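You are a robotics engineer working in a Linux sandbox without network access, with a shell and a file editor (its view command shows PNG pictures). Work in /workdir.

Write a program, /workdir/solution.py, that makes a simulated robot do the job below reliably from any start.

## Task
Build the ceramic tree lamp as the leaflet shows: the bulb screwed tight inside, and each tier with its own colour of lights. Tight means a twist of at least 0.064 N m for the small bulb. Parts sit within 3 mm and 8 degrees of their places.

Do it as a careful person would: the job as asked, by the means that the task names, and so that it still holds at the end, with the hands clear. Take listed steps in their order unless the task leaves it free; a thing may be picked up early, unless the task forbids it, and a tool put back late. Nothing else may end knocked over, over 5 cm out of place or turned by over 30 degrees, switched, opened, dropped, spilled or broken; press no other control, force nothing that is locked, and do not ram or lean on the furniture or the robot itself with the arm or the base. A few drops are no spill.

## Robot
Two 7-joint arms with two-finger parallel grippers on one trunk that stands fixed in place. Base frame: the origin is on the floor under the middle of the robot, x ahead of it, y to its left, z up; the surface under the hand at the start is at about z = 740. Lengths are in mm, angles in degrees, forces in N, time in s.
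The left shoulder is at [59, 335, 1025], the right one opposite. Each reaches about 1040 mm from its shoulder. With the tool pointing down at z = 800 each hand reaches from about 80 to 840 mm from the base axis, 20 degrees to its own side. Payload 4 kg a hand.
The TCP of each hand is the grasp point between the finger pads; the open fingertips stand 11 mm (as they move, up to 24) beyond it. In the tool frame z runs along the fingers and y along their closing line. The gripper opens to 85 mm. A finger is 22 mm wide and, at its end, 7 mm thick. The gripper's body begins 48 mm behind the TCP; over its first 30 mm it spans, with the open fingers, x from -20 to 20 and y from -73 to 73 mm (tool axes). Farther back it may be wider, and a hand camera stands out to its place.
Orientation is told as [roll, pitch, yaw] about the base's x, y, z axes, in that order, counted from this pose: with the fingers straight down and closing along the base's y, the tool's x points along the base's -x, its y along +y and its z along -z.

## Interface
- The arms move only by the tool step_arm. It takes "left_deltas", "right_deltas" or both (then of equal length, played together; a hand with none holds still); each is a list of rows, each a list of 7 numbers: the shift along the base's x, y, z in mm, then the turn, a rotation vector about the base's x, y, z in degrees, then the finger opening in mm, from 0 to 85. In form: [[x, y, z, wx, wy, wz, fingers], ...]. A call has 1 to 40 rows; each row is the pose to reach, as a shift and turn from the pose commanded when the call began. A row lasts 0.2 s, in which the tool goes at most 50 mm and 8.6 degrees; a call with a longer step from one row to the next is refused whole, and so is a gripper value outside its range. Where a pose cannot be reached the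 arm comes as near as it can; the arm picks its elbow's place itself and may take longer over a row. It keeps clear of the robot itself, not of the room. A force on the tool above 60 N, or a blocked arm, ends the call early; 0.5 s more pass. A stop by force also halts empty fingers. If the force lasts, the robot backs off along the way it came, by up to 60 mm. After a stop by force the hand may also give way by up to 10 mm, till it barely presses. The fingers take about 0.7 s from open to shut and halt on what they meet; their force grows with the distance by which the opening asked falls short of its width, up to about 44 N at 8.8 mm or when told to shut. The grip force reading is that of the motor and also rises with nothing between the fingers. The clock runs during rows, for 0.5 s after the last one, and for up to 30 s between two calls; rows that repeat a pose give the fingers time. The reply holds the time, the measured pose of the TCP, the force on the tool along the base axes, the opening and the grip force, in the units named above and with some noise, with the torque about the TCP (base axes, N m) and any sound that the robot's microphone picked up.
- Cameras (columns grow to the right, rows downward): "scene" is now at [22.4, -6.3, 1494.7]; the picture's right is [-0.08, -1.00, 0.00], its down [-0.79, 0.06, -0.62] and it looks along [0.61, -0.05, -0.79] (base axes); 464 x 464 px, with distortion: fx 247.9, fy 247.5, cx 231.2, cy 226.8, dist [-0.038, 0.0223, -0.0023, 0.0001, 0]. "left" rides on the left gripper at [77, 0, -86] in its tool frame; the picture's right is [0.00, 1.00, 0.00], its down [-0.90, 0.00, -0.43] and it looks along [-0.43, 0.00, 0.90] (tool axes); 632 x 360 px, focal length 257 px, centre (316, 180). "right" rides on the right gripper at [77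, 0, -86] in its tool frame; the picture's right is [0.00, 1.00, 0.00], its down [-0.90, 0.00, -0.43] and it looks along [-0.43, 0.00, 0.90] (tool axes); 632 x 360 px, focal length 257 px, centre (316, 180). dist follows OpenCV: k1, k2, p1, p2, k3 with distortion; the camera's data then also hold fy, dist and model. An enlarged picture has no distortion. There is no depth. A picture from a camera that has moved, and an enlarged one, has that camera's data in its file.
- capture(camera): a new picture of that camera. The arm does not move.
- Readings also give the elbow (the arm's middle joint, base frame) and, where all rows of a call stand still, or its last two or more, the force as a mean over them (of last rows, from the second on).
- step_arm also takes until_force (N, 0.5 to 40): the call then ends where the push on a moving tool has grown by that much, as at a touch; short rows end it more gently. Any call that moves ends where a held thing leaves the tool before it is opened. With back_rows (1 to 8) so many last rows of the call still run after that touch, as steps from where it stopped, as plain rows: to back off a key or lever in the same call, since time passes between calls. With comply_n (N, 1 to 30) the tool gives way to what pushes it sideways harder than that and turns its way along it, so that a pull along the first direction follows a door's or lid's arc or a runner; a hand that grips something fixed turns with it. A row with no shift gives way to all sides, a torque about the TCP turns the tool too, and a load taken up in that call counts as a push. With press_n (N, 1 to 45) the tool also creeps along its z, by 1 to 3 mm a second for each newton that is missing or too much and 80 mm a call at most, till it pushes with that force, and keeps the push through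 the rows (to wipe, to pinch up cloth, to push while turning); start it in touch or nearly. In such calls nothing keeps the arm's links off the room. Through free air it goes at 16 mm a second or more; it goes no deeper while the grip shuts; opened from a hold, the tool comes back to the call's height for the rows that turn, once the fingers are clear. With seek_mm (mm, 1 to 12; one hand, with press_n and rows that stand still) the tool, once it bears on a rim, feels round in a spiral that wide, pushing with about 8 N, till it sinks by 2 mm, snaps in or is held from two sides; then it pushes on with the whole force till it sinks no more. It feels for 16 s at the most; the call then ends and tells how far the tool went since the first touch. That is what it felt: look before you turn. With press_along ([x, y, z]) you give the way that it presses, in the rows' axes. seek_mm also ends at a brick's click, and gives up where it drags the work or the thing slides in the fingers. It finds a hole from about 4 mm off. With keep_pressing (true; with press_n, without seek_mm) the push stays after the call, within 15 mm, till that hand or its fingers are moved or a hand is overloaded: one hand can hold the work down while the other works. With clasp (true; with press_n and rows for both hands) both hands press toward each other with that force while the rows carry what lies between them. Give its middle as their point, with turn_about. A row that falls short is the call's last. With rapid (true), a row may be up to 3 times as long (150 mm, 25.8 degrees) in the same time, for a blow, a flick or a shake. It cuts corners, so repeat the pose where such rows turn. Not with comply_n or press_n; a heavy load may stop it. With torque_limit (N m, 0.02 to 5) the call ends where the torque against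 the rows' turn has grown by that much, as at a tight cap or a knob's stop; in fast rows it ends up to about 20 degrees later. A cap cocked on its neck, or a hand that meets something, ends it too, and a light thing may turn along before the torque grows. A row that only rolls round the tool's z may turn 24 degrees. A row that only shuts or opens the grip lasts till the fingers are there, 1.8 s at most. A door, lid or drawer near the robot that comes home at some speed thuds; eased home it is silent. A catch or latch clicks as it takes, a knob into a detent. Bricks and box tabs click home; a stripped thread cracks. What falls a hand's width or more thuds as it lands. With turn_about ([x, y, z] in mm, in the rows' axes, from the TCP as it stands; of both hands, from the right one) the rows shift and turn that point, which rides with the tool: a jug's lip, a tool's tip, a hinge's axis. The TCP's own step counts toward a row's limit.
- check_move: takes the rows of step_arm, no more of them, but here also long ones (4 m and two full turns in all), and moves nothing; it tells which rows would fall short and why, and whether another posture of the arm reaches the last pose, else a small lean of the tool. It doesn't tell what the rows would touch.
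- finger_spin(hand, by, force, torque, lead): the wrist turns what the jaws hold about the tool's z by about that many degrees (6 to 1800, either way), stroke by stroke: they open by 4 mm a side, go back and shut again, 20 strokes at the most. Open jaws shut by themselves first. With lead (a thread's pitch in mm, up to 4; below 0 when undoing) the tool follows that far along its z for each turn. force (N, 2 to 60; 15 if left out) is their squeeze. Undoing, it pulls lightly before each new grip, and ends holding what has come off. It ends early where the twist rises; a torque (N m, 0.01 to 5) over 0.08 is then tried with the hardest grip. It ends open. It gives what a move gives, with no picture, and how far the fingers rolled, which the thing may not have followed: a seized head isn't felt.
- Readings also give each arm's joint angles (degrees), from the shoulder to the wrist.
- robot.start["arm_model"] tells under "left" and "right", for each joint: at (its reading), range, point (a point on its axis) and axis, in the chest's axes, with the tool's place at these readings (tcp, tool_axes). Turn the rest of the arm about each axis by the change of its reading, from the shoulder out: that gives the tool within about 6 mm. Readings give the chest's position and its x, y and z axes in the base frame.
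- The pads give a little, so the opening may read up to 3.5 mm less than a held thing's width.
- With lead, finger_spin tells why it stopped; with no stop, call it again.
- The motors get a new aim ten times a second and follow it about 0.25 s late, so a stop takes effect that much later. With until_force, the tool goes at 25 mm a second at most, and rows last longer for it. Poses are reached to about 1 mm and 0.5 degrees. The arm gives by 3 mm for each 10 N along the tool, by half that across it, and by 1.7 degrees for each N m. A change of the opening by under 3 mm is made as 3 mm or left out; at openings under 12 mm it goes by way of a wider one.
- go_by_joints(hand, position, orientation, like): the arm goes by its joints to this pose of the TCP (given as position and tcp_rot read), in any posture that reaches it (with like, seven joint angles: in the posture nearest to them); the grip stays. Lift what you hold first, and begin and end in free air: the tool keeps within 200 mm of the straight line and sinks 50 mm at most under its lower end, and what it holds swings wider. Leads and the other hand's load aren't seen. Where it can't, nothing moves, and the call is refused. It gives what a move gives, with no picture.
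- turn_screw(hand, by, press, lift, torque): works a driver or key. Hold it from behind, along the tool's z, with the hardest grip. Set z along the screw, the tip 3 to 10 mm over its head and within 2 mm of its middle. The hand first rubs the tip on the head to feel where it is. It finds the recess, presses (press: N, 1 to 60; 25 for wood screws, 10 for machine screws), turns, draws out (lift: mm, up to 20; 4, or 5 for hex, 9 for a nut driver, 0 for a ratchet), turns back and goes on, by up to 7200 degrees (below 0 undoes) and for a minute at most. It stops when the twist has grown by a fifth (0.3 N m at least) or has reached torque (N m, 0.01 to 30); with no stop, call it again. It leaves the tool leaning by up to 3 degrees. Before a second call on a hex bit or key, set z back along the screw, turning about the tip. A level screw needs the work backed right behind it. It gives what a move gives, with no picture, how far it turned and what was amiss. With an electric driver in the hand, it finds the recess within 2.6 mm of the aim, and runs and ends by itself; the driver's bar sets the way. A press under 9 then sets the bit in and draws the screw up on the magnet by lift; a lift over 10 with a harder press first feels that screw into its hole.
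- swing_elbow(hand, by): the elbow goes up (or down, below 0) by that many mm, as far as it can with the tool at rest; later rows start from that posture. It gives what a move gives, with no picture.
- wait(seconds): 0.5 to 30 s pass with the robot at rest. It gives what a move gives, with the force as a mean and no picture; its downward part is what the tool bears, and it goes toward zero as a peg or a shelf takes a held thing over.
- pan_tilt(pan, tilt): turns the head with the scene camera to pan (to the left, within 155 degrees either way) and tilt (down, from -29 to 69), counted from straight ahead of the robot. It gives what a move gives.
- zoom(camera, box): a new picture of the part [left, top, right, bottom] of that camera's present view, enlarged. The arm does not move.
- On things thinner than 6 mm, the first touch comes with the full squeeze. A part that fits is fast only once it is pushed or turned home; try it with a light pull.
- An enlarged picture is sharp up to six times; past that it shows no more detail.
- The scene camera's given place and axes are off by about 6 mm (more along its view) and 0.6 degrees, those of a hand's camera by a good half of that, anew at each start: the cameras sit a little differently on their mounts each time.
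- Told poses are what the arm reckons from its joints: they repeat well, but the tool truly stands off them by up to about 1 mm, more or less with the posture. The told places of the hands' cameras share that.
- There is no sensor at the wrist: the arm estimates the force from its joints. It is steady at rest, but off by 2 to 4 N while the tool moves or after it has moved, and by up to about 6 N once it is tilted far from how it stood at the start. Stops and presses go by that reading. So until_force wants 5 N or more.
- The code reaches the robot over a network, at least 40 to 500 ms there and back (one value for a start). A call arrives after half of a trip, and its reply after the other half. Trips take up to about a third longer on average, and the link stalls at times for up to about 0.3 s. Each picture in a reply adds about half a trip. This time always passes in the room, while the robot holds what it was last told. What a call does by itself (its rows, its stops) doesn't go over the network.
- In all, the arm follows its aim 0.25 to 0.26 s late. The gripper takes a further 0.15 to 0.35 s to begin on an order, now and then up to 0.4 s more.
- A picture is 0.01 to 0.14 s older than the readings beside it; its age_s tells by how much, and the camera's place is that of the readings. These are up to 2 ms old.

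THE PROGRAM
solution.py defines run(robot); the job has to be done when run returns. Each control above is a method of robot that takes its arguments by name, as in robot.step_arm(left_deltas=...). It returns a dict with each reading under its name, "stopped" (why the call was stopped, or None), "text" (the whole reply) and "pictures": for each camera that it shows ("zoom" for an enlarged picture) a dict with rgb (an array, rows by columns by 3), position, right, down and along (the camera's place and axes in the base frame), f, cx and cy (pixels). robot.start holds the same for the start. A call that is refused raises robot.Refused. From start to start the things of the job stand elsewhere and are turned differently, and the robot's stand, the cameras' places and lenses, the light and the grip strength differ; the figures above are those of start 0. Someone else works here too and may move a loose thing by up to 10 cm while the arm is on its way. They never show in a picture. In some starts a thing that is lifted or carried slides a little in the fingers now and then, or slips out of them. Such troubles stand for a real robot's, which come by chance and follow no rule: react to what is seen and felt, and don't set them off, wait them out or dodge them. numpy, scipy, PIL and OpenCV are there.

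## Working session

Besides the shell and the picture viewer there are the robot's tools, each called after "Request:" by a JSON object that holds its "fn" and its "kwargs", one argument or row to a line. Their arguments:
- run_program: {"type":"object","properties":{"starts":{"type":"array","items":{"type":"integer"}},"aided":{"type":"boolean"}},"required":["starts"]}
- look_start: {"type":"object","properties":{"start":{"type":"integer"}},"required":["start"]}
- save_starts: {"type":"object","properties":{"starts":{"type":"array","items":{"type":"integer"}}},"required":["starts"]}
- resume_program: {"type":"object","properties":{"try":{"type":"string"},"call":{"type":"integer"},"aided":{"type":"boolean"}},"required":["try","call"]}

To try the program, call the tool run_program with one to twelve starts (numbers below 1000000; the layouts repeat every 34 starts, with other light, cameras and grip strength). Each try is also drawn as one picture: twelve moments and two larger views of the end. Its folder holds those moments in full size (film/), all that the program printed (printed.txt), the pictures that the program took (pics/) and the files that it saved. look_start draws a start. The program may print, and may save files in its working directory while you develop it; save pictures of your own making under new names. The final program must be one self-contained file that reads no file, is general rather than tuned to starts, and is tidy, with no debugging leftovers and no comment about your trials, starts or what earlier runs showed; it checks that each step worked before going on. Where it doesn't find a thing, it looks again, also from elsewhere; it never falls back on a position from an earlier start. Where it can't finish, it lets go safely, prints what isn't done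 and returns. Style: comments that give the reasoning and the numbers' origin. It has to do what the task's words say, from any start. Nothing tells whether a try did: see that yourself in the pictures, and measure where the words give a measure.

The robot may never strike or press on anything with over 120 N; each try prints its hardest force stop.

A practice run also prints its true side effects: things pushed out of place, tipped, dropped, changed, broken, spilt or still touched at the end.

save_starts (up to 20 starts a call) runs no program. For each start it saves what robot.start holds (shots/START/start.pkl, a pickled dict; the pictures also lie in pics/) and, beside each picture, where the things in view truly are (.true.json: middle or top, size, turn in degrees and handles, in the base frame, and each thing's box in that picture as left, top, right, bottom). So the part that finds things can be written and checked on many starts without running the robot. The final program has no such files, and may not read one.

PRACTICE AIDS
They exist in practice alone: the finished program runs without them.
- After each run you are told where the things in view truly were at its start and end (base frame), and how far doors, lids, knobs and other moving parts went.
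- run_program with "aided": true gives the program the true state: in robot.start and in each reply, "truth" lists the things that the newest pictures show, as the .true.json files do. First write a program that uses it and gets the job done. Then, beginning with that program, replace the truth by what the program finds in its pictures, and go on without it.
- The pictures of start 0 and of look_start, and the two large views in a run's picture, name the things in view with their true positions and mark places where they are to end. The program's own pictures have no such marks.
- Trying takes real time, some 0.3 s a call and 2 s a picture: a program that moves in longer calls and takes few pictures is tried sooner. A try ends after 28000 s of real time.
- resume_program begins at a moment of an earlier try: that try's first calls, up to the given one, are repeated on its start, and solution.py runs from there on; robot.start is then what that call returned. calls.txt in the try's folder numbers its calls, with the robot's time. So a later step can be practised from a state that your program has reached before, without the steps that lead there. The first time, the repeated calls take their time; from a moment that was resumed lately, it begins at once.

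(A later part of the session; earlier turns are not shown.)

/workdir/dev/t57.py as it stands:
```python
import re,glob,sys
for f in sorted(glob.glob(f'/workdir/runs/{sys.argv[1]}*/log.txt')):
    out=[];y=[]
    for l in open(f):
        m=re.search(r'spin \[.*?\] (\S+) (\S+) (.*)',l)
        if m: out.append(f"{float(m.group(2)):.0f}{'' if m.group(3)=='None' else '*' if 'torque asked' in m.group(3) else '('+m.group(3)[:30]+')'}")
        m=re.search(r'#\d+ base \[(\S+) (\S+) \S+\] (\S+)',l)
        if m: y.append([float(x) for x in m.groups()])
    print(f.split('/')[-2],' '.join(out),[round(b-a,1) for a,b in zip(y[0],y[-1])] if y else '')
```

Request:
{"fn": "run_program", "kwargs": {
  "starts": [358,359,360,361,362,363,364,365,367,368,347,357]
}}

```text
start 358: the program ran to its end; ended at 1142 s after 548 calls; force stops 0; side effects: none; picture: runs/028_start358/film.png
truly, at the start (base frame, mm): lamp base middle [623.0, -217.0, 763.0], turned 134.0 degrees; large tree tier middle [794.0, -77.0, 770.0], turned -124.0 degrees; red twist light middle [645.0, 71.0, 758.0], turned 167.0 degrees; red twist light middle [551.0, -148.0, 758.0], turned -41.0 degrees; red twist light middle [334.0, -202.0, 758.0], turned 152.0 degrees; red twist light middle [739.0, 103.0, 758.0], turned 6.0 degrees; medium tree tier middle [503.0, -384.0, 769.0], turned 27.0 degrees; yellow twist light middle [697.0, -281.0, 758.0], turned 45.0 degrees; yellow twist light middle [374.0, -281.0, 758.0], turned -155.0 degrees; yellow twist light middle [462.0, -263.0, 758.0], turned 77.0 degrees; yellow twist light middle [693.0, 156.0, 758.0], turned -17.0 degrees; small tree tier middle [321.0, -330.0, 768.0], turned -133.0 degrees; blue twist light middle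 [552.0, 35.0, 758.0], turned 167.0 degrees; blue twist light middle [536.0, -266.0, 758.0], turned -159.0 degrees; blue twist light middle [446.0, -66.0, 758.0], turned -14.0 degrees; blue twist light middle [492.0, -5.0, 758.0], turned -5.0 degrees
truly, at the end (base frame, mm): lamp base middle [623.0, -217.0, 763.0], turned 132.0 degrees; large tree tier middle [623.0, -217.0, 804.0], turned -138.0 degrees; red twist light middle [571.0, -264.0, 801.0], turned -176.0 degrees; red twist light middle [670.0, -269.0, 801.0], turned -78.0 degrees; red twist light middle [674.0, -170.0, 801.0], turned 154.0 degrees; red twist light middle [576.0, -166.0, 801.0], turned -8.0 degrees; medium tree tier middle [623.0, -217.0, 851.0], turned 42.0 degrees; yellow twist light middle [621.0, -270.0, 849.0], turned -15.0 degrees; yellow twist light middle [675.0, -220.0, 849.0], turned -168.0 degrees; yellow twist light middle [572.0, -215.0, 849.0], turned 63.0 degrees; yellow twist light middle [626.0, -165.0, 849.0], turned 178.0 degrees; small tree tier middle [623.0, -218.0, 896.0], turned -138.0 degrees; blue twist light middle [647.0, -244.0, 895.0], turned 164.0 degrees; blue twist light middle [599.0, -191.0, 895.0], turned 106.0 degrees; blue twist light middle [597.0, -242.0, 895.0], turned -104.0 degrees; blue twist light middle [650.0, -194.0, 895.0], turned 38.0 degrees

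start 359: the program ran to its end; ended at 1019 s after 558 calls; force stops 0; side effects: none; picture: runs/028_start359/film.png
truly, at the start (base frame, mm): lamp base middle [671.0, -239.0, 763.0], turned 136.0 degrees; large tree tier middle [805.0, -45.0, 770.0], turned -135.0 degrees; red twist light middle [553.0, -208.0, 758.0], turned -92.0 degrees; red twist light middle [616.0, 115.0, 758.0], turned -104.0 degrees; red twist light middle [515.0, -197.0, 758.0], turned -157.0 degrees; red twist light middle [607.0, -147.0, 758.0], turned -62.0 degrees; medium tree tier middle [559.0, -343.0, 769.0], turned -55.0 degrees; yellow twist light middle [568.0, 67.0, 758.0], turned 54.0 degrees; yellow twist light middle [740.0, -137.0, 758.0], turned -57.0 degrees; yellow twist light middle [416.0, -79.0, 758.0], turned 101.0 degrees; yellow twist light middle [660.0, 127.0, 758.0], turned -46.0 degrees; small tree tier middle [415.0, -296.0, 768.0], turned -130.0 degrees; blue twist light middle [700.0, 149.0, 758.0], turned -45.0 degrees; blue twist light middle [557.0, -149.0, 758.0], turned -134.0 degrees; blue twist light middle [457.0, -52.0, 758.0], turned -82.0 degrees; tree tip middle [743.0, 93.0, 761.0], turned -139.0 degrees
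truly, at the end (base frame, mm): lamp base middle [671.0, -240.0, 763.0], turned 130.0 degrees; large tree tier middle [671.0, -240.0, 804.0], turned -140.0 degrees; red twist light middle [618.0, -285.0, 801.0], turned -92.0 degrees; red twist light middle [716.0, -293.0, 801.0], turned -135.0 degrees; red twist light middle [725.0, -194.0, 801.0], turned -156.0 degrees; red twist light middle [626.0, -186.0, 801.0], turned -51.0 degrees; medium tree tier middle [670.0, -240.0, 851.0], turned -49.0 degrees; yellow twist light middle [722.0, -244.0, 849.0], turned 67.0 degrees; yellow twist light middle [674.0, -188.0, 849.0], turned 6.0 degrees; yellow twist light middle [619.0, -236.0, 849.0], turned 72.0 degrees; yellow twist light middle [666.0, -291.0, 849.0], turned -1.0 degrees; small tree tier middle [670.0, -239.0, 896.0], turned -139.0 degrees; blue twist light middle [697.0, -216.0, 895.0], turned -32.0 degrees; blue twist light middle [693.0, -266.0, 895.0], turned -163.0 degrees; blue twist light middle [646.0, -212.0, 895.0], turned -112.0 degrees; tree tip middle [669.0, -239.0, 933.0], turned -140.0 degrees

start 360: the program ran to its end; ended at 1057 s after 554 calls; force stops 0; side effects: none; picture: runs/028_start360/film.png
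truly, at the start (base frame, mm): lamp base middle [683.0, -131.0, 763.0], turned -45.0 degrees; large tree tier middle [811.0, 25.0, 770.0], turned 66.0 degrees; red twist light middle [567.0, -164.0, 758.0], turned -121.0 degrees; red twist light middle [370.0, -180.0, 758.0], turned 164.0 degrees; red twist light middle [691.0, 207.0, 758.0], turned 150.0 degrees; medium tree tier middle [474.0, -278.0, 769.0], turned -2.0 degrees; yellow twist light middle [562.0, -115.0, 758.0], turned -35.0 degrees; yellow twist light middle [705.0, 96.0, 758.0], turned -69.0 degrees; yellow twist light middle [576.0, -71.0, 758.0], turned 48.0 degrees; yellow twist light middle [528.0, -138.0, 758.0], turned 86.0 degrees; small tree tier middle [287.0, -229.0, 768.0], turned 88.0 degrees; blue twist light middle [457.0, -46.0, 765.0], turned -135.0 degrees; blue twist light middle [493.0, 60.0, 758.0], turned -156.0 degrees; blue twist light middle [534.0, 84.0, 758.0], turned -120.0 degrees; tree tip middle [728.0, 160.0, 761.0], turned -129.0 degrees; star middle [403.0, -130.0, 774.0], turned -135.0 degrees
truly, at the end (base frame, mm): lamp base middle [683.0, -130.0, 763.0], turned -51.0 degrees; large tree tier middle [682.0, -130.0, 804.0], turned -51.0 degrees; red twist light middle [628.0, -174.0, 801.0], turned -120.0 degrees; red twist light middle [736.0, -86.0, 801.0], turned 161.0 degrees; medium tree tier middle [682.0, -129.0, 851.0], turned 39.0 degrees; yellow twist light middle [631.0, -124.0, 849.0], turned -78.0 degrees; yellow twist light middle [734.0, -134.0, 849.0], turned -102.0 degrees; yellow twist light middle [688.0, -78.0, 849.0], turned 120.0 degrees; yellow twist light middle [678.0, -181.0, 849.0], turned 130.0 degrees; small tree tier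 middle [683.0, -129.0, 896.0], turned -141.0 degrees; blue twist light middle [706.0, -157.0, 895.0], turned -29.0 degrees; blue twist light middle [655.0, -152.0, 895.0], turned -96.0 degrees; blue twist light middle [711.0, -107.0, 895.0], turned -30.0 degrees; tree tip middle [683.0, -130.0, 933.0], turned -141.0 degrees; star middle [683.0, -130.0, 970.0], turned -50.0 degrees; small bulb middle [683.0, -130.0, 800.0], turned -49.0 degrees

start 361: the program ran to its end; ended at 922 s after 507 calls; force stops 0; side effects: none; picture: runs/028_start361/film.png
truly, at the start (base frame, mm): lamp base middle [656.0, -213.0, 763.0], turned -133.0 degrees; large tree tier middle [826.0, -120.0, 770.0], turned -125.0 degrees; red twist light middle [767.0, 79.0, 758.0], turned 94.0 degrees; red twist light middle [424.0, -316.0, 758.0], turned 4.0 degrees; red twist light middle [627.0, 57.0, 758.0], turned 15.0 degrees; red twist light middle [388.0, -367.0, 758.0], turned -99.0 degrees; medium tree tier middle [541.0, -414.0, 769.0], turned 27.0 degrees; yellow twist light middle [409.0, -177.0, 758.0], turned 48.0 degrees; yellow twist light middle [457.0, -105.0, 758.0], turned 131.0 degrees; yellow twist light middle [387.0, -198.0, 758.0], turned 139.0 degrees; yellow twist light middle [733.0, -333.0, 758.0], turned 54.0 degrees; small tree tier middle [307.0, -302.0, 768.0], turned 173.0 degrees; blue twist light middle [531.0, -37.0, 758.0], turned -54.0 degrees; blue twist light middle [390.0, -418.0, 758.0], turned 147.0 degrees; blue twist light middle [509.0, -277.0, 758.0], turned -55.0 degrees; blue twist light middle [773.0, -239.0, 758.0], turned -93.0 degrees
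truly, at the end (base frame, mm): lamp base middle [655.0, -213.0, 763.0], turned -147.0 degrees; large tree tier middle [655.0, -213.0, 804.0], turned -147.0 degrees; red twist light middle [693.0, -272.0, 801.0], turned -174.0 degrees; red twist light middle [596.0, -251.0, 801.0], turned 20.0 degrees; red twist light middle [713.0, -175.0, 801.0], turned 30.0 degrees; red twist light middle [617.0, -155.0, 801.0], turned -147.0 degrees; medium tree tier middle [654.0, -213.0, 851.0], turned 33.0 degrees; yellow twist light middle [604.0, -202.0, 849.0], turned 78.0 degrees; yellow twist light middle [665.0, -162.0, 849.0], turned 178.0 degrees; yellow twist light middle [705.0, -224.0, 849.0], turned 137.0 degrees; yellow twist light middle [643.0, -264.0, 849.0], turned 122.0 degrees; small tree tier middle [654.0, -213.0, 896.0], turned 123.0 degrees; blue twist light middle [624.0, -232.0, 895.0], turned -50.0 degrees; blue twist light middle [684.0, -193.0, 895.0], turned -23.0 degrees; blue twist light middle [635.0, -183.0, 895.0], turned 134.0 degrees; tree tip middle [654.0, -212.0, 933.0], turned 33.0 degrees

start 362: the program ran to its end; ended at 363 s after 118 calls; force stops 0; side effects: none; picture: runs/028_start362/film.png
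truly, at the start (base frame, mm): lamp base middle [470.0, 255.0, 763.0], turned -90.0 degrees; large tree tier middle [504.0, 455.0, 770.0], turned 38.0 degrees; red twist light middle [403.0, 149.0, 758.0], turned -10.0 degrees; red twist light middle [349.0, 190.0, 765.0], turned -90.0 degrees; red twist light middle [541.0, 143.0, 758.0], turned 68.0 degrees; red twist light middle [249.0, 14.0, 758.0], turned -166.0 degrees; medium tree tier middle [497.0, -4.0, 769.0], turned -14.0 degrees; yellow twist light middle [306.0, 319.0, 765.0], turned -90.0 degrees; yellow twist light middle [608.0, 252.0, 758.0], turned -62.0 degrees; yellow twist light middle [258.0, 65.0, 758.0], turned 105.0 degrees; yellow twist light middle [267.0, 344.0, 758.0], turned 146.0 degrees; small tree tier middle [341.0, -29.0, 768.0], turned -47.0 degrees; blue twist light middle [585.0, 135.0, 758.0], turned 35.0 degrees; blue twist light middle [555.0, 296.0, 758.0], turned -56.0 degrees; blue twist light middle [267.0, 304.0, 758.0], turned -16.0 degrees; blue twist light middle [472.0, 166.0, 758.0], turned -61.0 degrees
truly, at the end (base frame, mm): lamp base middle [470.0, 253.0, 763.0], turned -104.0 degrees; large tree tier middle [504.0, 455.0, 770.0], turned 38.0 degrees; red twist light middle [403.0, 149.0, 758.0], turned -10.0 degrees; red twist light middle [541.0, 143.0, 758.0], turned 68.0 degrees; red twist light middle [249.0, 14.0, 758.0], turned -166.0 degrees; medium tree tier middle [497.0, -4.0, 769.0], turned -14.0 degrees; yellow twist light middle [608.0, 252.0, 758.0], turned -62.0 degrees; yellow twist light middle [258.0, 65.0, 758.0], turned 105.0 degrees; yellow twist light middle [267.0, 344.0, 758.0], turned 146.0 degrees; small tree tier middle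 [341.0, -29.0, 768.0], turned -47.0 degrees; blue twist light middle [585.0, 135.0, 758.0], turned 35.0 degrees; blue twist light middle [555.0, 296.0, 758.0], turned -56.0 degrees; blue twist light middle [267.0, 304.0, 758.0], turned -16.0 degrees; blue twist light middle [472.0, 166.0, 758.0], turned -61.0 degrees; tree tip middle [404.0, 520.0, 761.0], turned 95.0 degrees; star middle [327.0, 93.0, 774.0], turned -90.0 degrees

start 363: the program ran to its end; ended at 888 s after 524 calls; force stops 0; side effects: none; picture: runs/028_start363/film.png
truly, at the start (base frame, mm): lamp base middle [614.0, -175.0, 763.0], turned -138.0 degrees; large tree tier middle [766.0, -93.0, 770.0], turned -136.0 degrees; red twist light middle [372.0, -126.0, 758.0], turned -138.0 degrees; red twist light middle [595.0, -371.0, 758.0], turned -28.0 degrees; red twist light middle [515.0, 14.0, 758.0], turned -152.0 degrees; red twist light middle [460.0, -33.0, 758.0], turned 21.0 degrees; medium tree tier middle [504.0, -293.0, 769.0], turned -127.0 degrees; yellow twist light middle [691.0, 51.0, 758.0], turned -87.0 degrees; yellow twist light middle [382.0, -283.0, 758.0], turned -56.0 degrees; yellow twist light middle [699.0, -249.0, 758.0], turned 72.0 degrees; yellow twist light middle [793.0, 31.0, 758.0], turned -41.0 degrees; small tree tier middle [406.0, -381.0, 768.0], turned 47.0 degrees; blue twist light middle [595.0, 94.0, 758.0], turned 7.0 degrees; blue twist light middle [651.0, -340.0, 758.0], turned -179.0 degrees; blue twist light middle [410.0, -82.0, 758.0], turned -49.0 degrees; tree tip middle [740.0, 77.0, 761.0], turned -133.0 degrees
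truly, at the end (base frame, mm): lamp base middle [613.0, -174.0, 763.0], turned -145.0 degrees; large tree tier middle [613.0, -174.0, 804.0], turned -144.0 degrees; red twist light middle [654.0, -230.0, 801.0], turned -79.0 degrees; red twist light middle [670.0, -133.0, 801.0], turned 17.0 degrees; red twist light middle [573.0, -117.0, 801.0], turned 178.0 degrees; red twist light middle [556.0, -214.0, 801.0], turned 18.0 degrees; medium tree tier middle [614.0, -174.0, 851.0], turned -144.0 degrees; yellow twist light middle [605.0, -225.0, 849.0], turned -42.0 degrees; yellow twist light middle [563.0, -165.0, 849.0], turned -86.0 degrees; yellow twist light middle [665.0, -182.0, 849.0], turned 72.0 degrees; yellow twist light middle [623.0, -123.0, 849.0], turned 167.0 degrees; small tree tier middle [614.0, -175.0, 896.0], turned 35.0 degrees; blue twist light middle [635.0, -204.0, 895.0], turned 41.0 degrees; blue twist light middle [585.0, -196.0, 895.0], turned -148.0 degrees; blue twist light middle [643.0, -154.0, 895.0], turned -46.0 degrees; tree tip middle [614.0, -176.0, 933.0], turned -145.0 degrees

start 364: the program ran to its end; ended at 1335 s after 585 calls; force stops 0; side effects: none; picture: runs/028_start364/film.png
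truly, at the start (base frame, mm): lamp base middle [654.0, -152.0, 763.0], turned -135.0 degrees; large tree tier middle [812.0, -26.0, 770.0], turned -125.0 degrees; red twist light middle [395.0, -105.0, 758.0], turned -12.0 degrees; red twist light middle [543.0, -181.0, 758.0], turned -77.0 degrees; red twist light middle [581.0, 69.0, 758.0], turned 49.0 degrees; red twist light middle [722.0, 194.0, 758.0], turned 95.0 degrees; medium tree tier middle [563.0, -318.0, 769.0], turned -113.0 degrees; yellow twist light middle [583.0, 10.0, 765.0], turned -135.0 degrees; yellow twist light middle [777.0, -198.0, 758.0], turned 5.0 degrees; yellow twist light middle [426.0, -338.0, 758.0], turned 30.0 degrees; yellow twist light middle [644.0, 10.0, 765.0], turned -135.0 degrees; small tree tier middle [363.0, -233.0, 768.0], turned -17.0 degrees; blue twist light middle [694.0, 160.0, 758.0], turned -35.0 degrees; blue twist light middle [633.0, 140.0, 758.0], turned -115.0 degrees; blue twist light middle [492.0, -26.0, 758.0], turned 144.0 degrees; blue twist light middle [446.0, -71.0, 758.0], turned -133.0 degrees
truly, at the end (base frame, mm): lamp base middle [653.0, -150.0, 763.0], turned -140.0 degrees; large tree tier middle [653.0, -150.0, 804.0], turned -139.0 degrees; red twist light middle [608.0, -97.0, 801.0], turned -45.0 degrees; red twist light middle [706.0, -104.0, 801.0], turned -77.0 degrees; red twist light middle [699.0, -203.0, 801.0], turned 51.0 degrees; red twist light middle [600.0, -195.0, 801.0], turned 6.0 degrees; medium tree tier middle [654.0, -150.0, 851.0], turned -140.0 degrees; yellow twist light middle [658.0, -98.0, 849.0], turned -74.0 degrees; yellow twist light middle [649.0, -201.0, 849.0], turned -84.0 degrees; small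 tree tier middle [654.0, -150.0, 896.0], turned -50.0 degrees; blue twist light middle [677.0, -178.0, 895.0], turned 71.0 degrees; blue twist light middle [626.0, -173.0, 895.0], turned -116.0 degrees; blue twist light middle [681.0, -128.0, 895.0], turned 166.0 degrees; blue twist light middle [631.0, -123.0, 895.0], turned -132.0 degrees; tree tip middle [653.0, -150.0, 933.0], turned -50.0 degrees; star middle [652.0, -150.0, 970.0], turned -139.0 degrees

start 365: the program ran to its end; ended at 946 s after 485 calls; force stops 0; side effects: none; picture: runs/028_start365/film.png
truly, at the start (base frame, mm): lamp base middle [619.0, -117.0, 763.0], turned -37.0 degrees; large tree tier middle [757.0, 0.0, 770.0], turned -127.0 degrees; red twist light middle [336.0, -99.0, 758.0], turned 99.0 degrees; red twist light middle [415.0, -18.0, 758.0], turned -77.0 degrees; red twist light middle [678.0, 128.0, 758.0], turned 42.0 degrees; red twist light middle [648.0, 153.0, 758.0], turned 118.0 degrees; medium tree tier middle [504.0, -228.0, 769.0], turned -132.0 degrees; yellow twist light middle [496.0, 66.0, 758.0], turned 20.0 degrees; yellow twist light middle [346.0, -279.0, 758.0], turned -136.0 degrees; yellow twist light middle [516.0, -394.0, 758.0], turned -59.0 degrees; yellow twist light middle [631.0, 185.0, 758.0], turned 179.0 degrees; small tree tier middle [317.0, -198.0, 768.0], turned 147.0 degrees; blue twist light middle [575.0, 132.0, 758.0], turned -133.0 degrees; blue twist light middle [457.0, 18.0, 758.0], turned -63.0 degrees; blue twist light middle [578.0, 15.0, 765.0], turned -135.0 degrees; blue twist light middle [582.0, -325.0, 758.0], turned -105.0 degrees
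truly, at the end (base frame, mm): lamp base middle [618.0, -118.0, 763.0], turned -39.0 degrees; large tree tier middle [618.0, -118.0, 804.0], turned -129.0 degrees; red twist light middle [564.0, -74.0, 801.0], turned 88.0 degrees; red twist light middle [672.0, -162.0, 801.0], turned -89.0 degrees; red twist light middle [573.0, -172.0, 801.0], turned 58.0 degrees; red twist light middle [662.0, -64.0, 801.0], turned 104.0 degrees; medium tree tier middle [618.0, -117.0, 851.0], turned -129.0 degrees; yellow twist light middle [669.0, -112.0, 849.0], turned 20.0 degrees; yellow twist light middle [624.0, -169.0, 849.0], turned -91.0 degrees; small tree tier middle [617.0, -117.0, 896.0], turned 141.0 degrees; blue twist light middle [640.0, -89.0, 895.0], turned 154.0 degrees; blue twist light middle [590.0, -95.0, 895.0], turned -77.0 degrees; blue twist light middle [646.0, -140.0, 895.0], turned 152.0 degrees; blue twist light middle [595.0, -145.0, 895.0], turned -60.0 degrees; tree tip middle [617.0, -117.0, 933.0], turned 141.0 degrees; star middle [616.0, -117.0, 970.0], turned 141.0 degrees

start 367: the program ran to its end; ended at 358 s after 112 calls; force stops 0; side effects: none; picture: runs/028_start367/film.png
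truly, at the start (base frame, mm): lamp base middle [520.0, 255.0, 763.0], turned -90.0 degrees; large tree tier middle [555.0, 433.0, 770.0], turned -69.0 degrees; red twist light middle [315.0, 404.0, 758.0], turned -76.0 degrees; red twist light middle [543.0, 166.0, 758.0], turned -94.0 degrees; red twist light middle [322.0, 501.0, 758.0], turned -3.0 degrees; red twist light middle [341.0, 545.0, 758.0], turned -156.0 degrees; medium tree tier middle [539.0, 68.0, 769.0], turned -96.0 degrees; yellow twist light middle [321.0, 470.0, 758.0], turned -158.0 degrees; yellow twist light middle [305.0, 138.0, 758.0], turned 103.0 degrees; yellow twist light middle [494.0, -52.0, 758.0], turned -10.0 degrees; yellow twist light middle [440.0, 563.0, 758.0], turned -28.0 degrees; small tree tier middle [395.0, -7.0, 768.0], turned -83.0 degrees; blue twist light middle [303.0, 313.0, 758.0], turned -56.0 degrees; blue twist light middle [625.0, 265.0, 758.0], turned 92.0 degrees; blue twist light middle [448.0, 118.0, 758.0], turned 6.0 degrees; blue twist light middle [314.0, 195.0, 758.0], turned 164.0 degrees
truly, at the end (base frame, mm): lamp base middle [520.0, 256.0, 763.0], turned -95.0 degrees; large tree tier middle [555.0, 433.0, 770.0], turned -69.0 degrees; red twist light middle [315.0, 404.0, 758.0], turned -76.0 degrees; red twist light middle [543.0, 166.0, 758.0], turned -94.0 degrees; red twist light middle [322.0, 501.0, 758.0], turned -3.0 degrees; red twist light middle [341.0, 545.0, 758.0], turned -156.0 degrees; medium tree tier middle [539.0, 68.0, 769.0], turned -96.0 degrees; yellow twist light middle [321.0, 470.0, 758.0], turned -158.0 degrees; yellow twist light middle [305.0, 138.0, 758.0], turned 103.0 degrees; yellow twist light middle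 [494.0, -52.0, 758.0], turned -10.0 degrees; yellow twist light middle [440.0, 563.0, 758.0], turned -28.0 degrees; small tree tier middle [395.0, -7.0, 768.0], turned -83.0 degrees; blue twist light middle [303.0, 313.0, 758.0], turned -56.0 degrees; blue twist light middle [625.0, 265.0, 758.0], turned 92.0 degrees; blue twist light middle [448.0, 118.0, 758.0], turned 6.0 degrees; blue twist light middle [314.0, 195.0, 758.0], turned 164.0 degrees

start 368: the program ran to its end; ended at 239 s after 142 calls; force stops 0; side effects: none; picture: runs/028_start368/film.png
truly, at the start (base frame, mm): lamp base middle [668.0, -83.0, 763.0], turned -137.0 degrees; large tree tier middle [808.0, 23.0, 770.0], turned -130.0 degrees; red twist light middle [740.0, 244.0, 758.0], turned 105.0 degrees; red twist light middle [386.0, -163.0, 758.0], turned -101.0 degrees; red twist light middle [427.0, -17.0, 758.0], turned -66.0 degrees; red twist light middle [749.0, -148.0, 758.0], turned 179.0 degrees; medium tree tier middle [534.0, -202.0, 769.0], turned -133.0 degrees; yellow twist light middle [676.0, 207.0, 758.0], turned -78.0 degrees; yellow twist light middle [323.0, -205.0, 758.0], turned -116.0 degrees; yellow twist light middle [327.0, -131.0, 758.0], turned -172.0 degrees; yellow twist light middle [773.0, 225.0, 758.0], turned 30.0 degrees; small tree tier middle [419.0, -266.0, 768.0], turned 44.0 degrees; blue twist light middle [503.0, 60.0, 758.0], turned -59.0 degrees; blue twist light middle [620.0, -1.0, 758.0], turned 32.0 degrees; blue twist light middle [680.0, -195.0, 758.0], turned -144.0 degrees; blue twist light middle [708.0, -176.0, 758.0], turned 160.0 degrees
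truly, at the end (base frame, mm): lamp base middle [668.0, -83.0, 763.0], turned -137.0 degrees; large tree tier middle [808.0, 23.0, 770.0], turned -130.0 degrees; red twist light middle [740.0, 244.0, 758.0], turned 105.0 degrees; red twist light middle [386.0, -163.0, 758.0], turned -101.0 degrees; red twist light middle [427.0, -17.0, 758.0], turned -66.0 degrees; red twist light middle [749.0, -148.0, 758.0], turned 179.0 degrees; medium tree tier middle [534.0, -202.0, 769.0], turned -133.0 degrees; yellow twist light middle [676.0, 207.0, 758.0], turned -78.0 degrees; yellow twist light middle [323.0, -205.0, 758.0], turned -116.0 degrees; yellow twist light middle [327.0, -131.0, 758.0], turned -172.0 degrees; yellow twist light middle [773.0, 225.0, 758.0], turned 30.0 degrees; small tree tier middle [419.0, -266.0, 768.0], turned 44.0 degrees; blue twist light middle [503.0, 60.0, 758.0], turned -59.0 degrees; blue twist light middle [620.0, -1.0, 758.0], turned 32.0 degrees; blue twist light middle [680.0, -195.0, 758.0], turned -144.0 degrees; blue twist light middle [708.0, -176.0, 758.0], turned 160.0 degrees

start 347: the program ran to its end; ended at 1047 s after 531 calls; force stops 0; side effects: none; picture: runs/028_start347/film.png
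truly, at the start (base frame, mm): lamp base middle [689.0, -258.0, 763.0], turned -135.0 degrees; large tree tier middle [836.0, -138.0, 770.0], turned 41.0 degrees; red twist light middle [782.0, -330.0, 758.0], turned 87.0 degrees; red twist light middle [657.0, 17.0, 758.0], turned -115.0 degrees; red twist light middle [558.0, -330.0, 758.0], turned 47.0 degrees; red twist light middle [766.0, 70.0, 758.0], turned -126.0 degrees; medium tree tier middle [616.0, -408.0, 769.0], turned -48.0 degrees; yellow twist light middle [568.0, -281.0, 758.0], turned 132.0 degrees; yellow twist light middle [575.0, -507.0, 758.0], turned 108.0 degrees; yellow twist light middle [391.0, -261.0, 758.0], turned -12.0 degrees; yellow twist light middle [680.0, -96.0, 765.0], turned -135.0 degrees; small tree tier middle [402.0, -384.0, 768.0], turned 175.0 degrees; blue twist light middle [343.0, -307.0, 758.0], turned -131.0 degrees; blue twist light middle [593.0, -44.0, 758.0], turned 160.0 degrees; blue twist light middle [726.0, 40.0, 758.0], turned -53.0 degrees; blue twist light middle [314.0, -346.0, 758.0], turned -40.0 degrees
truly, at the end (base frame, mm): lamp base middle [690.0, -259.0, 763.0], turned -137.0 degrees; large tree tier middle [689.0, -259.0, 804.0], turned 43.0 degrees; red twist light middle [740.0, -212.0, 801.0], turned 149.0 degrees; red twist light middle [642.0, -208.0, 801.0], turned -147.0 degrees; red twist light middle [737.0, -311.0, 801.0], turned 17.0 degrees; red twist light middle [638.0, -307.0, 801.0], turned -93.0 degrees; medium tree tier middle [689.0, -259.0, 851.0], turned -46.0 degrees; yellow twist light middle [741.0, -260.0, 849.0], turned 88.0 degrees; yellow twist light middle [688.0, -311.0, 849.0], turned -59.0 degrees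; small tree tier middle [689.0, -260.0, 896.0], turned 134.0 degrees; blue twist light middle [664.0, -284.0, 895.0], turned 176.0 degrees; blue twist light middle [715.0, -235.0, 895.0], turned -21.0 degrees; tree tip middle [689.0, -260.0, 933.0], turned -137.0 degrees; star middle [689.0, -260.0, 970.0], turned 43.0 degrees; small bulb middle [690.0, -259.0, 800.0], turned -43.0 degrees

start 357: the program ran to its end; ended at 1079 s after 547 calls; force stops 0; side effects: none; picture: runs/028_start357/film.png
truly, at the start (base frame, mm): lamp base middle [647.0, -63.0, 763.0], turned -137.0 degrees; large tree tier middle [829.0, 12.0, 770.0], turned -135.0 degrees; red twist light middle [475.0, 38.0, 758.0], turned 104.0 degrees; red twist light middle [689.0, 206.0, 758.0], turned 32.0 degrees; red twist light middle [529.0, 111.0, 758.0], turned -137.0 degrees; red twist light middle [583.0, 20.0, 765.0], turned -135.0 degrees; medium tree tier middle [566.0, -244.0, 769.0], turned 75.0 degrees; yellow twist light middle [748.0, -138.0, 758.0], turned -45.0 degrees; yellow twist light middle [762.0, -79.0, 758.0], turned -116.0 degrees; yellow twist light middle [510.0, -358.0, 758.0], turned 80.0 degrees; yellow twist light middle [492.0, -155.0, 758.0], turned -154.0 degrees; small tree tier middle [375.0, -204.0, 768.0], turned -126.0 degrees; blue twist light middle [374.0, -51.0, 758.0], turned 19.0 degrees; blue twist light middle [364.0, -95.0, 758.0], turned 57.0 degrees; blue twist light middle [695.0, 249.0, 758.0], turned 169.0 degrees; blue twist light middle [594.0, 147.0, 758.0], turned -132.0 degrees
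truly, at the end (base frame, mm): lamp base middle [644.0, -62.0, 763.0], turned -140.0 degrees; large tree tier middle [645.0, -62.0, 804.0], turned 131.0 degrees; red twist light middle [599.0, -9.0, 801.0], turned 105.0 degrees; red twist light middle [698.0, -16.0, 801.0], turned -118.0 degrees; red twist light middle [592.0, -107.0, 801.0], turned -138.0 degrees; red twist light middle [691.0, -115.0, 801.0], turned -119.0 degrees; medium tree tier middle [646.0, -62.0, 851.0], turned 41.0 degrees; yellow twist light middle [642.0, -113.0, 849.0], turned -12.0 degrees; yellow twist light middle [650.0, -10.0, 849.0], turned -94.0 degrees; small tree tier middle [645.0, -62.0, 896.0], turned -139.0 degrees; blue twist light middle [618.0, -85.0, 895.0], turned 17.0 degrees; blue twist light middle [669.0, -89.0, 895.0], turned -31.0 degrees; blue twist light middle [622.0, -34.0, 895.0], turned 164.0 degrees; blue twist light middle [672.0, -39.0, 895.0], turned -59.0 degrees; tree tip middle [645.0, -62.0, 933.0], turned -139.0 degrees; star middle [644.0, -62.0, 970.0], turned -139.0 degrees
```

```bash
cd /workdir; python3 dev/sum.py 028 40 | grep -v -e " gripped " -e straighten | cut -c1-150; python3 dev/t57.py 028 | cut -c1-150; grep -c detour runs/028*/log.txt | tr '\n' ' '
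```

```text
028_start347 BUILT  1043 END real 943.93 cpu 149.71 stopovers 3 cal ['0.45']
     bulb@48 take bulb right 10.12 [17.5 -4.0] [611.3 -238.4 769.3]
     bulb@48 Trying again: the grip on the bulb has to be chosen anew.
     bulb@53 take bulb right 20.49 [19.3 -16.0] [614.4 -235.1 772.5
     bulb@53 #12 hover 0.36 [0.6 0.2 1.7] [0.0 -1.0 -0.0] 21.20
     bulb@53 #14 hover 0.36 [0.9 0.4 1.7] [-0.0 -1.5 -0.0] 21.20
028_start357 BUILT  1075 END real 874.11 cpu 112.64 stopovers 1 cal ['0.11', '0.39']
     yellow@320 #68 hover 0.71 [-0.2 0.0 -2.6] [0.0 0.5 0.0] 11.50
028_start358 BUILT  1137 END real 911.78 cpu 144.17 stopovers 1 cal ['0.12', '0.11']
     medium@255 #50 hover 2 [0.7 0.1 -2.9] [0.0 -0.7 -0.0] 31.90
     blue@468 #109 hover 0.65 [-0.0 0.2 -3.4] [0.0 0.0 0.0] 10.90
     tip@494 #116 hover 1 [-0.2 -0.1 -6.2] [0.0 0.6 -0.0] 17.90
028_start359 BUILT  1017 END real 885.13 cpu 125.23 stopovers 2 cal ['0.11', '0.12']
     blue@454 #113 hover 0.30 [-0.0 -1.0 1.6] [0.0 0.0 0.0] 12.90
028_start360 BUILT  1053 END real 760.49 cpu 96.18 stopovers 2 cal ['0.18', '0.13']
     bulb@47 take bulb right 10.26 [159.2 -16.0] [604.1 -23.4 772.5
     star@522 #128 placed 0.00 0.75 [-0.5 0.1 0.0] [-0.4 -0.4 0.0]
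028_start361 BUILT   920 END real 818.60 cpu 109.69 stopovers 1 cal ['0.07']
     medium@226 #50 hover 2 [0.6 -0.1 -3.2] [-0.0 -0.5 0.2] 32.00
028_start362 NOT BUILT   362 END real 564.09 cpu 102.38 stopovers 1 cal ['0.28']
     bulb@46 #6 hover 0.62 [0.0 -0.7 0.2] [0.0 2.5 0.0] 21.60
     large@86 352    REACH (left hand out of reach, approached as far as the arm can: row 1)
     large@108 355    REACH (left hand out of reach, approached as far as the arm can: row 5 (row 5: joint 6, 7 at its end (1 is at the shoulder)
       355    REACH (left hand out of reach, approached as far as the arm can: row 5 (row 5: joint 6, 7 at its end (1 is at the shoulder); short by 14
     large@108 Trying again: the left arm stopped: out of reach.
     large@108 356    REACH (left hand out of reach, approached as far as the arm can: row 2 (row 2: joint 6, 7 at its end (1 is at the shoulder)
       356    REACH (left hand out of reach, approached as far as the arm can: row 2 (row 2: joint 6, 7 at its end (1 is at the shoulder); short by 11
     large@108 Trying again: the left arm stopped: out of reach.
     large@108 357    REACH (left hand out of reach, approached as far as the arm can: row 1 (row 1: joint 6, 7 at its end (1 is at the shoulder)
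       357    REACH (left hand out of reach, approached as far as the arm can: row 1 (row 1: joint 6, 7 at its end (1 is at the shoulder); short by 12
     large@108 Trying again: the left arm stopped: out of reach.
     large@108 358    REACH (left hand out of reach, approached as far as the arm can: row 1 (row 1: joint 6, 7 at its end (1 is at the shoulder)
       358    REACH (left hand out of reach, approached as far as the arm can: row 1 (row 1: joint 6, 7 at its end (1 is at the shoulder); short by 24
     large@108 Trying again: the left arm stopped: out of reach.
     large@108 359    REACH (left hand out of reach, approached as far as the arm can: row 1 (row 1: joint 6, 7 at its end (1 is at the shoulder)
       359    REACH (left hand out of reach, approached as far as the arm can: row 1 (row 1: joint 6, 7 at its end (1 is at the shoulder); short by 23
     large@108 Trying again: the left arm stopped: out of reach.
     large@108 360    REACH (left hand out of reach, approached as far as the arm can: row 1 (row 1: joint 6, 7 at its end (1 is at the shoulder)
       360    REACH (left hand out of reach, approached as far as the arm can: row 1 (row 1: joint 6, 7 at its end (1 is at the shoulder); short by 23
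     large@108 Trying again: the left arm stopped: out of reach.
     large@108 361    REACH (left hand out of reach, approached as far as the arm can: row 1 (row 1: joint 6, 7 at its end (1 is at the shoulder)
       361    REACH (left hand out of reach, approached as far as the arm can: row 1 (row 1: joint 6, 7 at its end (1 is at the shoulder); short by 24
     large@108 Trying again: the left arm stopped: out of reach.
     large@108 362    REACH (left hand out of reach, approached as far as the arm can: row 1 (row 1: joint 6, 7 at its end (1 is at the shoulder)
       362    REACH (left hand out of reach, approached as far as the arm can: row 1 (row 1: joint 6, 7 at its end (1 is at the shoulder); short by 33
     large@108 362    REACH (left hand out of reach, approached as far as the arm can: row 1 (row 1: joint 6, 7 at its end (1 is at the shoulder)
       362    REACH (left hand out of reach, approached as far as the arm can: row 1 (row 1: joint 6, 7 at its end (1 is at the shoulder); short by 33
     large@108 Given up: the left arm stopped: out of reach.  Not on the lamp: large tier, red light, red light, red light, red light, medium tie
     large@108 363    REACH (left hand out of reach, approached as far as the arm can: row 1 (row 1: joint 6, 7 at its end (1 is at the shoulder)
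       363    REACH (left hand out of reach, approached as far as the arm can: row 1 (row 1: joint 6, 7 at its end (1 is at the shoulder); short by 33
       363 no end picture the left arm stopped: out of reach
028_start363 BUILT   887 END real 814.82 cpu 114.03 stopovers 1 cal ['0.10']
     bulb@47 take bulb right 8.63 [-4.2 32.0] [874.7 -31.1 769.9] 2
     yellow@312 612   #73 unseen (0.40 False)
     yellow@312 Trying again: the yellow light is not where it was.
028_start364 BUILT  1328 END real 1099.62 cpu 212.79 stopovers 2 cal ['0.23', '0.10']
     bulb@47 105 make room blue light
     bulb@47 201   #9 unseen (0.69 False)
     bulb@47 Trying again: the bulb is not where it was.
     bulb@82 #14 hover 0.42 [0.0 0.0 0.0] [0.0 0.0 0.0] 58.80
     red@236 Trying again: something has been moved near the red light.
     blue@436 #98 hover 0.57 [-0.7 0.9 -1.5] [-0.0 2.0 -0.0] 12.40
028_start365 BUILT   942 END real 680.97 cpu 77.19 stopovers 0 cal ['0.14']
     bulb@48 take bulb right 8.96 [10.4 40.0] [782.1 144.6 765.0] 2
028_start367 NOT BUILT   357 END real 506.83 cpu 80.82 stopovers 1 cal ['0.11']
     bulb@48 #6 hover 0.41 [0.0 -0.4 -0.2] [0.0 0.0 0.0] 58.80
     bulb@48 take bulb left 9.14 [120.0 24.0] [624.2 158.5 769.6] 2
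     large@85 349    REACH (left hand out of reach, approached as far as the arm can: row 9 (row 9: joint 6, 7 at its end (1 is at the shoulder)
       349    REACH (left hand out of reach, approached as far as the arm can: row 9 (row 9: joint 6, 7 at its end (1 is at the shoulder); short by 4.
     large@85 Trying again: the left arm stopped: out of reach.
     large@85 351    REACH (left hand out of reach, approached as far as the arm can: row 2 (row 2: joint 6, 7 at its end (1 is at the shoulder)
       351    REACH (left hand out of reach, approached as far as the arm can: row 2 (row 2: joint 6, 7 at its end (1 is at the shoulder); short by 21
     large@85 Trying again: the left arm stopped: out of reach.
     large@85 352    REACH (left hand out of reach, approached as far as the arm can: row 1 (row 1: joint 6, 7 at its end (1 is at the shoulder)
       352    REACH (left hand out of reach, approached as far as the arm can: row 1 (row 1: joint 6, 7 at its end (1 is at the shoulder); short by 11
     large@85 Trying again: the left arm stopped: out of reach.
     large@85 353    REACH (left hand out of reach, approached as far as the arm can: row 1 (row 1: joint 6, 7 at its end (1 is at the shoulder)
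       353    REACH (left hand out of reach, approached as far as the arm can: row 1 (row 1: joint 6, 7 at its end (1 is at the shoulder); short by 23
     large@85 Trying again: the left arm stopped: out of reach.
     large@85 354    REACH (left hand out of reach, approached as far as the arm can: row 1 (row 1: joint 6, 7 at its end (1 is at the shoulder)
       354    REACH (left hand out of reach, approached as far as the arm can: row 1 (row 1: joint 6, 7 at its end (1 is at the shoulder); short by 22
     large@85 Trying again: the left arm stopped: out of reach.
     large@85 354    REACH (left hand out of reach, approached as far as the arm can: row 1 (row 1: joint 6, 7 at its end (1 is at the shoulder)
       354    REACH (left hand out of reach, approached as far as the arm can: row 1 (row 1: joint 6, 7 at its end (1 is at the shoulder); short by 24
     large@85 Trying again: the left arm stopped: out of reach.
     large@85 355    REACH (left hand out of reach, approached as far as the arm can: row 1 (row 1: joint 6, 7 at its end (1 is at the shoulder)
       355    REACH (left hand out of reach, approached as far as the arm can: row 1 (row 1: joint 6, 7 at its end (1 is at the shoulder); short by 23
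     large@85 Trying again: the left arm stopped: out of reach.
     large@85 356    REACH (left hand out of reach, approached as far as the arm can: row 1 (row 1: joint 6, 7 at its end (1 is at the shoulder)
       356    REACH (left hand out of reach, approached as far as the arm can: row 1 (row 1: joint 6, 7 at its end (1 is at the shoulder); short by 23
     large@85 357    REACH (left hand out of reach, approached as far as the arm can: row 1 (row 1: joint 6, 7 at its end (1 is at the shoulder)
       357    REACH (left hand out of reach, approached as far as the arm can: row 1 (row 1: joint 6, 7 at its end (1 is at the shoulder); short by 30
     large@85 Given up: the left arm stopped: out of reach.  Not on the lamp: large tier, red light, red light, red light, red light, medium tie
     large@85 358    REACH (left hand out of reach, approached as far as the arm can: row 1 (row 1: joint 6, 7 at its end (1 is at the shoulder)
       358    REACH (left hand out of reach, approached as far as the arm can: row 1 (row 1: joint 6, 7 at its end (1 is at the shoulder); short by 29
       358 no end picture the left arm stopped: out of reach
028_start368 NOT BUILT   139 END real 483.89 cpu 89.66 stopovers 0 cal ['0.11', '0.13']
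     bulb@70 Trying again: no hand can bring the bulb to its place.
     bulb@80 Trying again: no hand can bring the bulb to its place.
     bulb@90 Trying again: no hand can bring the bulb to its place.
     bulb@100 Trying again: no hand can bring the bulb to its place.
     bulb@110 Trying again: no hand can bring the bulb to its place.
     bulb@120 Trying again: no hand can bring the bulb to its place.
     bulb@130 Trying again: no hand can bring the bulb to its place.
     bulb@140 Given up: no hand can bring the bulb to its place.  Not on the lamp: bulb, large tier, red light, red light, red light, red light,
028_start347 360 360 100 12 12 12 12 12 12 1* 1* [-0.2, -0.5, -1.8]
028_start357 360 360 100 12 12 12 12 12 12 1* 1* [-2.3, 1.6, -2.5]
028_start358 360 360 100 12 12 12 12 12 12 1* 1* [0.1, -0.6, -2.2]
028_start359 360 360 100 12 12 12 12 12 1* 1* [0.2, -0.8, -5.5]
028_start360 360 360 100 12 12 12 12 12 12 2* 2* [-0.4, 1.0, -5.2]
028_start361 360 360 100 12 12 12 12 12 12 12 1* 1* [-0.3, 0.2, -13.6]
028_start362 360 360 100 12 12 12 12 12 12 12 1* 1* [-0.6, -1.7, -14.1]
028_start363 360 360 100 12 12 12 12 12 12 1* 1* [-1.0, 0.0, -6.9]
028_start364 360 360 100 12 12 12 12 12 12 1* 1* [-1.1, 1.6, -4.6]
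028_start365 360 360 100 12 12 12 12 12 2* 1* [-1.2, -1.3, -2.1]
028_start367 360 360 100 12 12 12 12 12 12 2* 2* [0.0, 0.0, 0.0]
028_start368  [0.0, 0.0, 0.0]
runs/028_start347/log.txt:2 runs/028_start357/log.txt:0 runs/028_start358/log.txt:1 runs/028_start359/log.txt:0 runs/028_start360/log.txt:0 runs/028_start361/log.txt:1 runs/028_start362/log.txt:0 runs/028_start363/log.txt:1 runs/028_start364/log.txt:1 runs/028_start365/log.txt:0 runs/028_start367/log.txt:0 runs/028_start368/log.txt:0 
```

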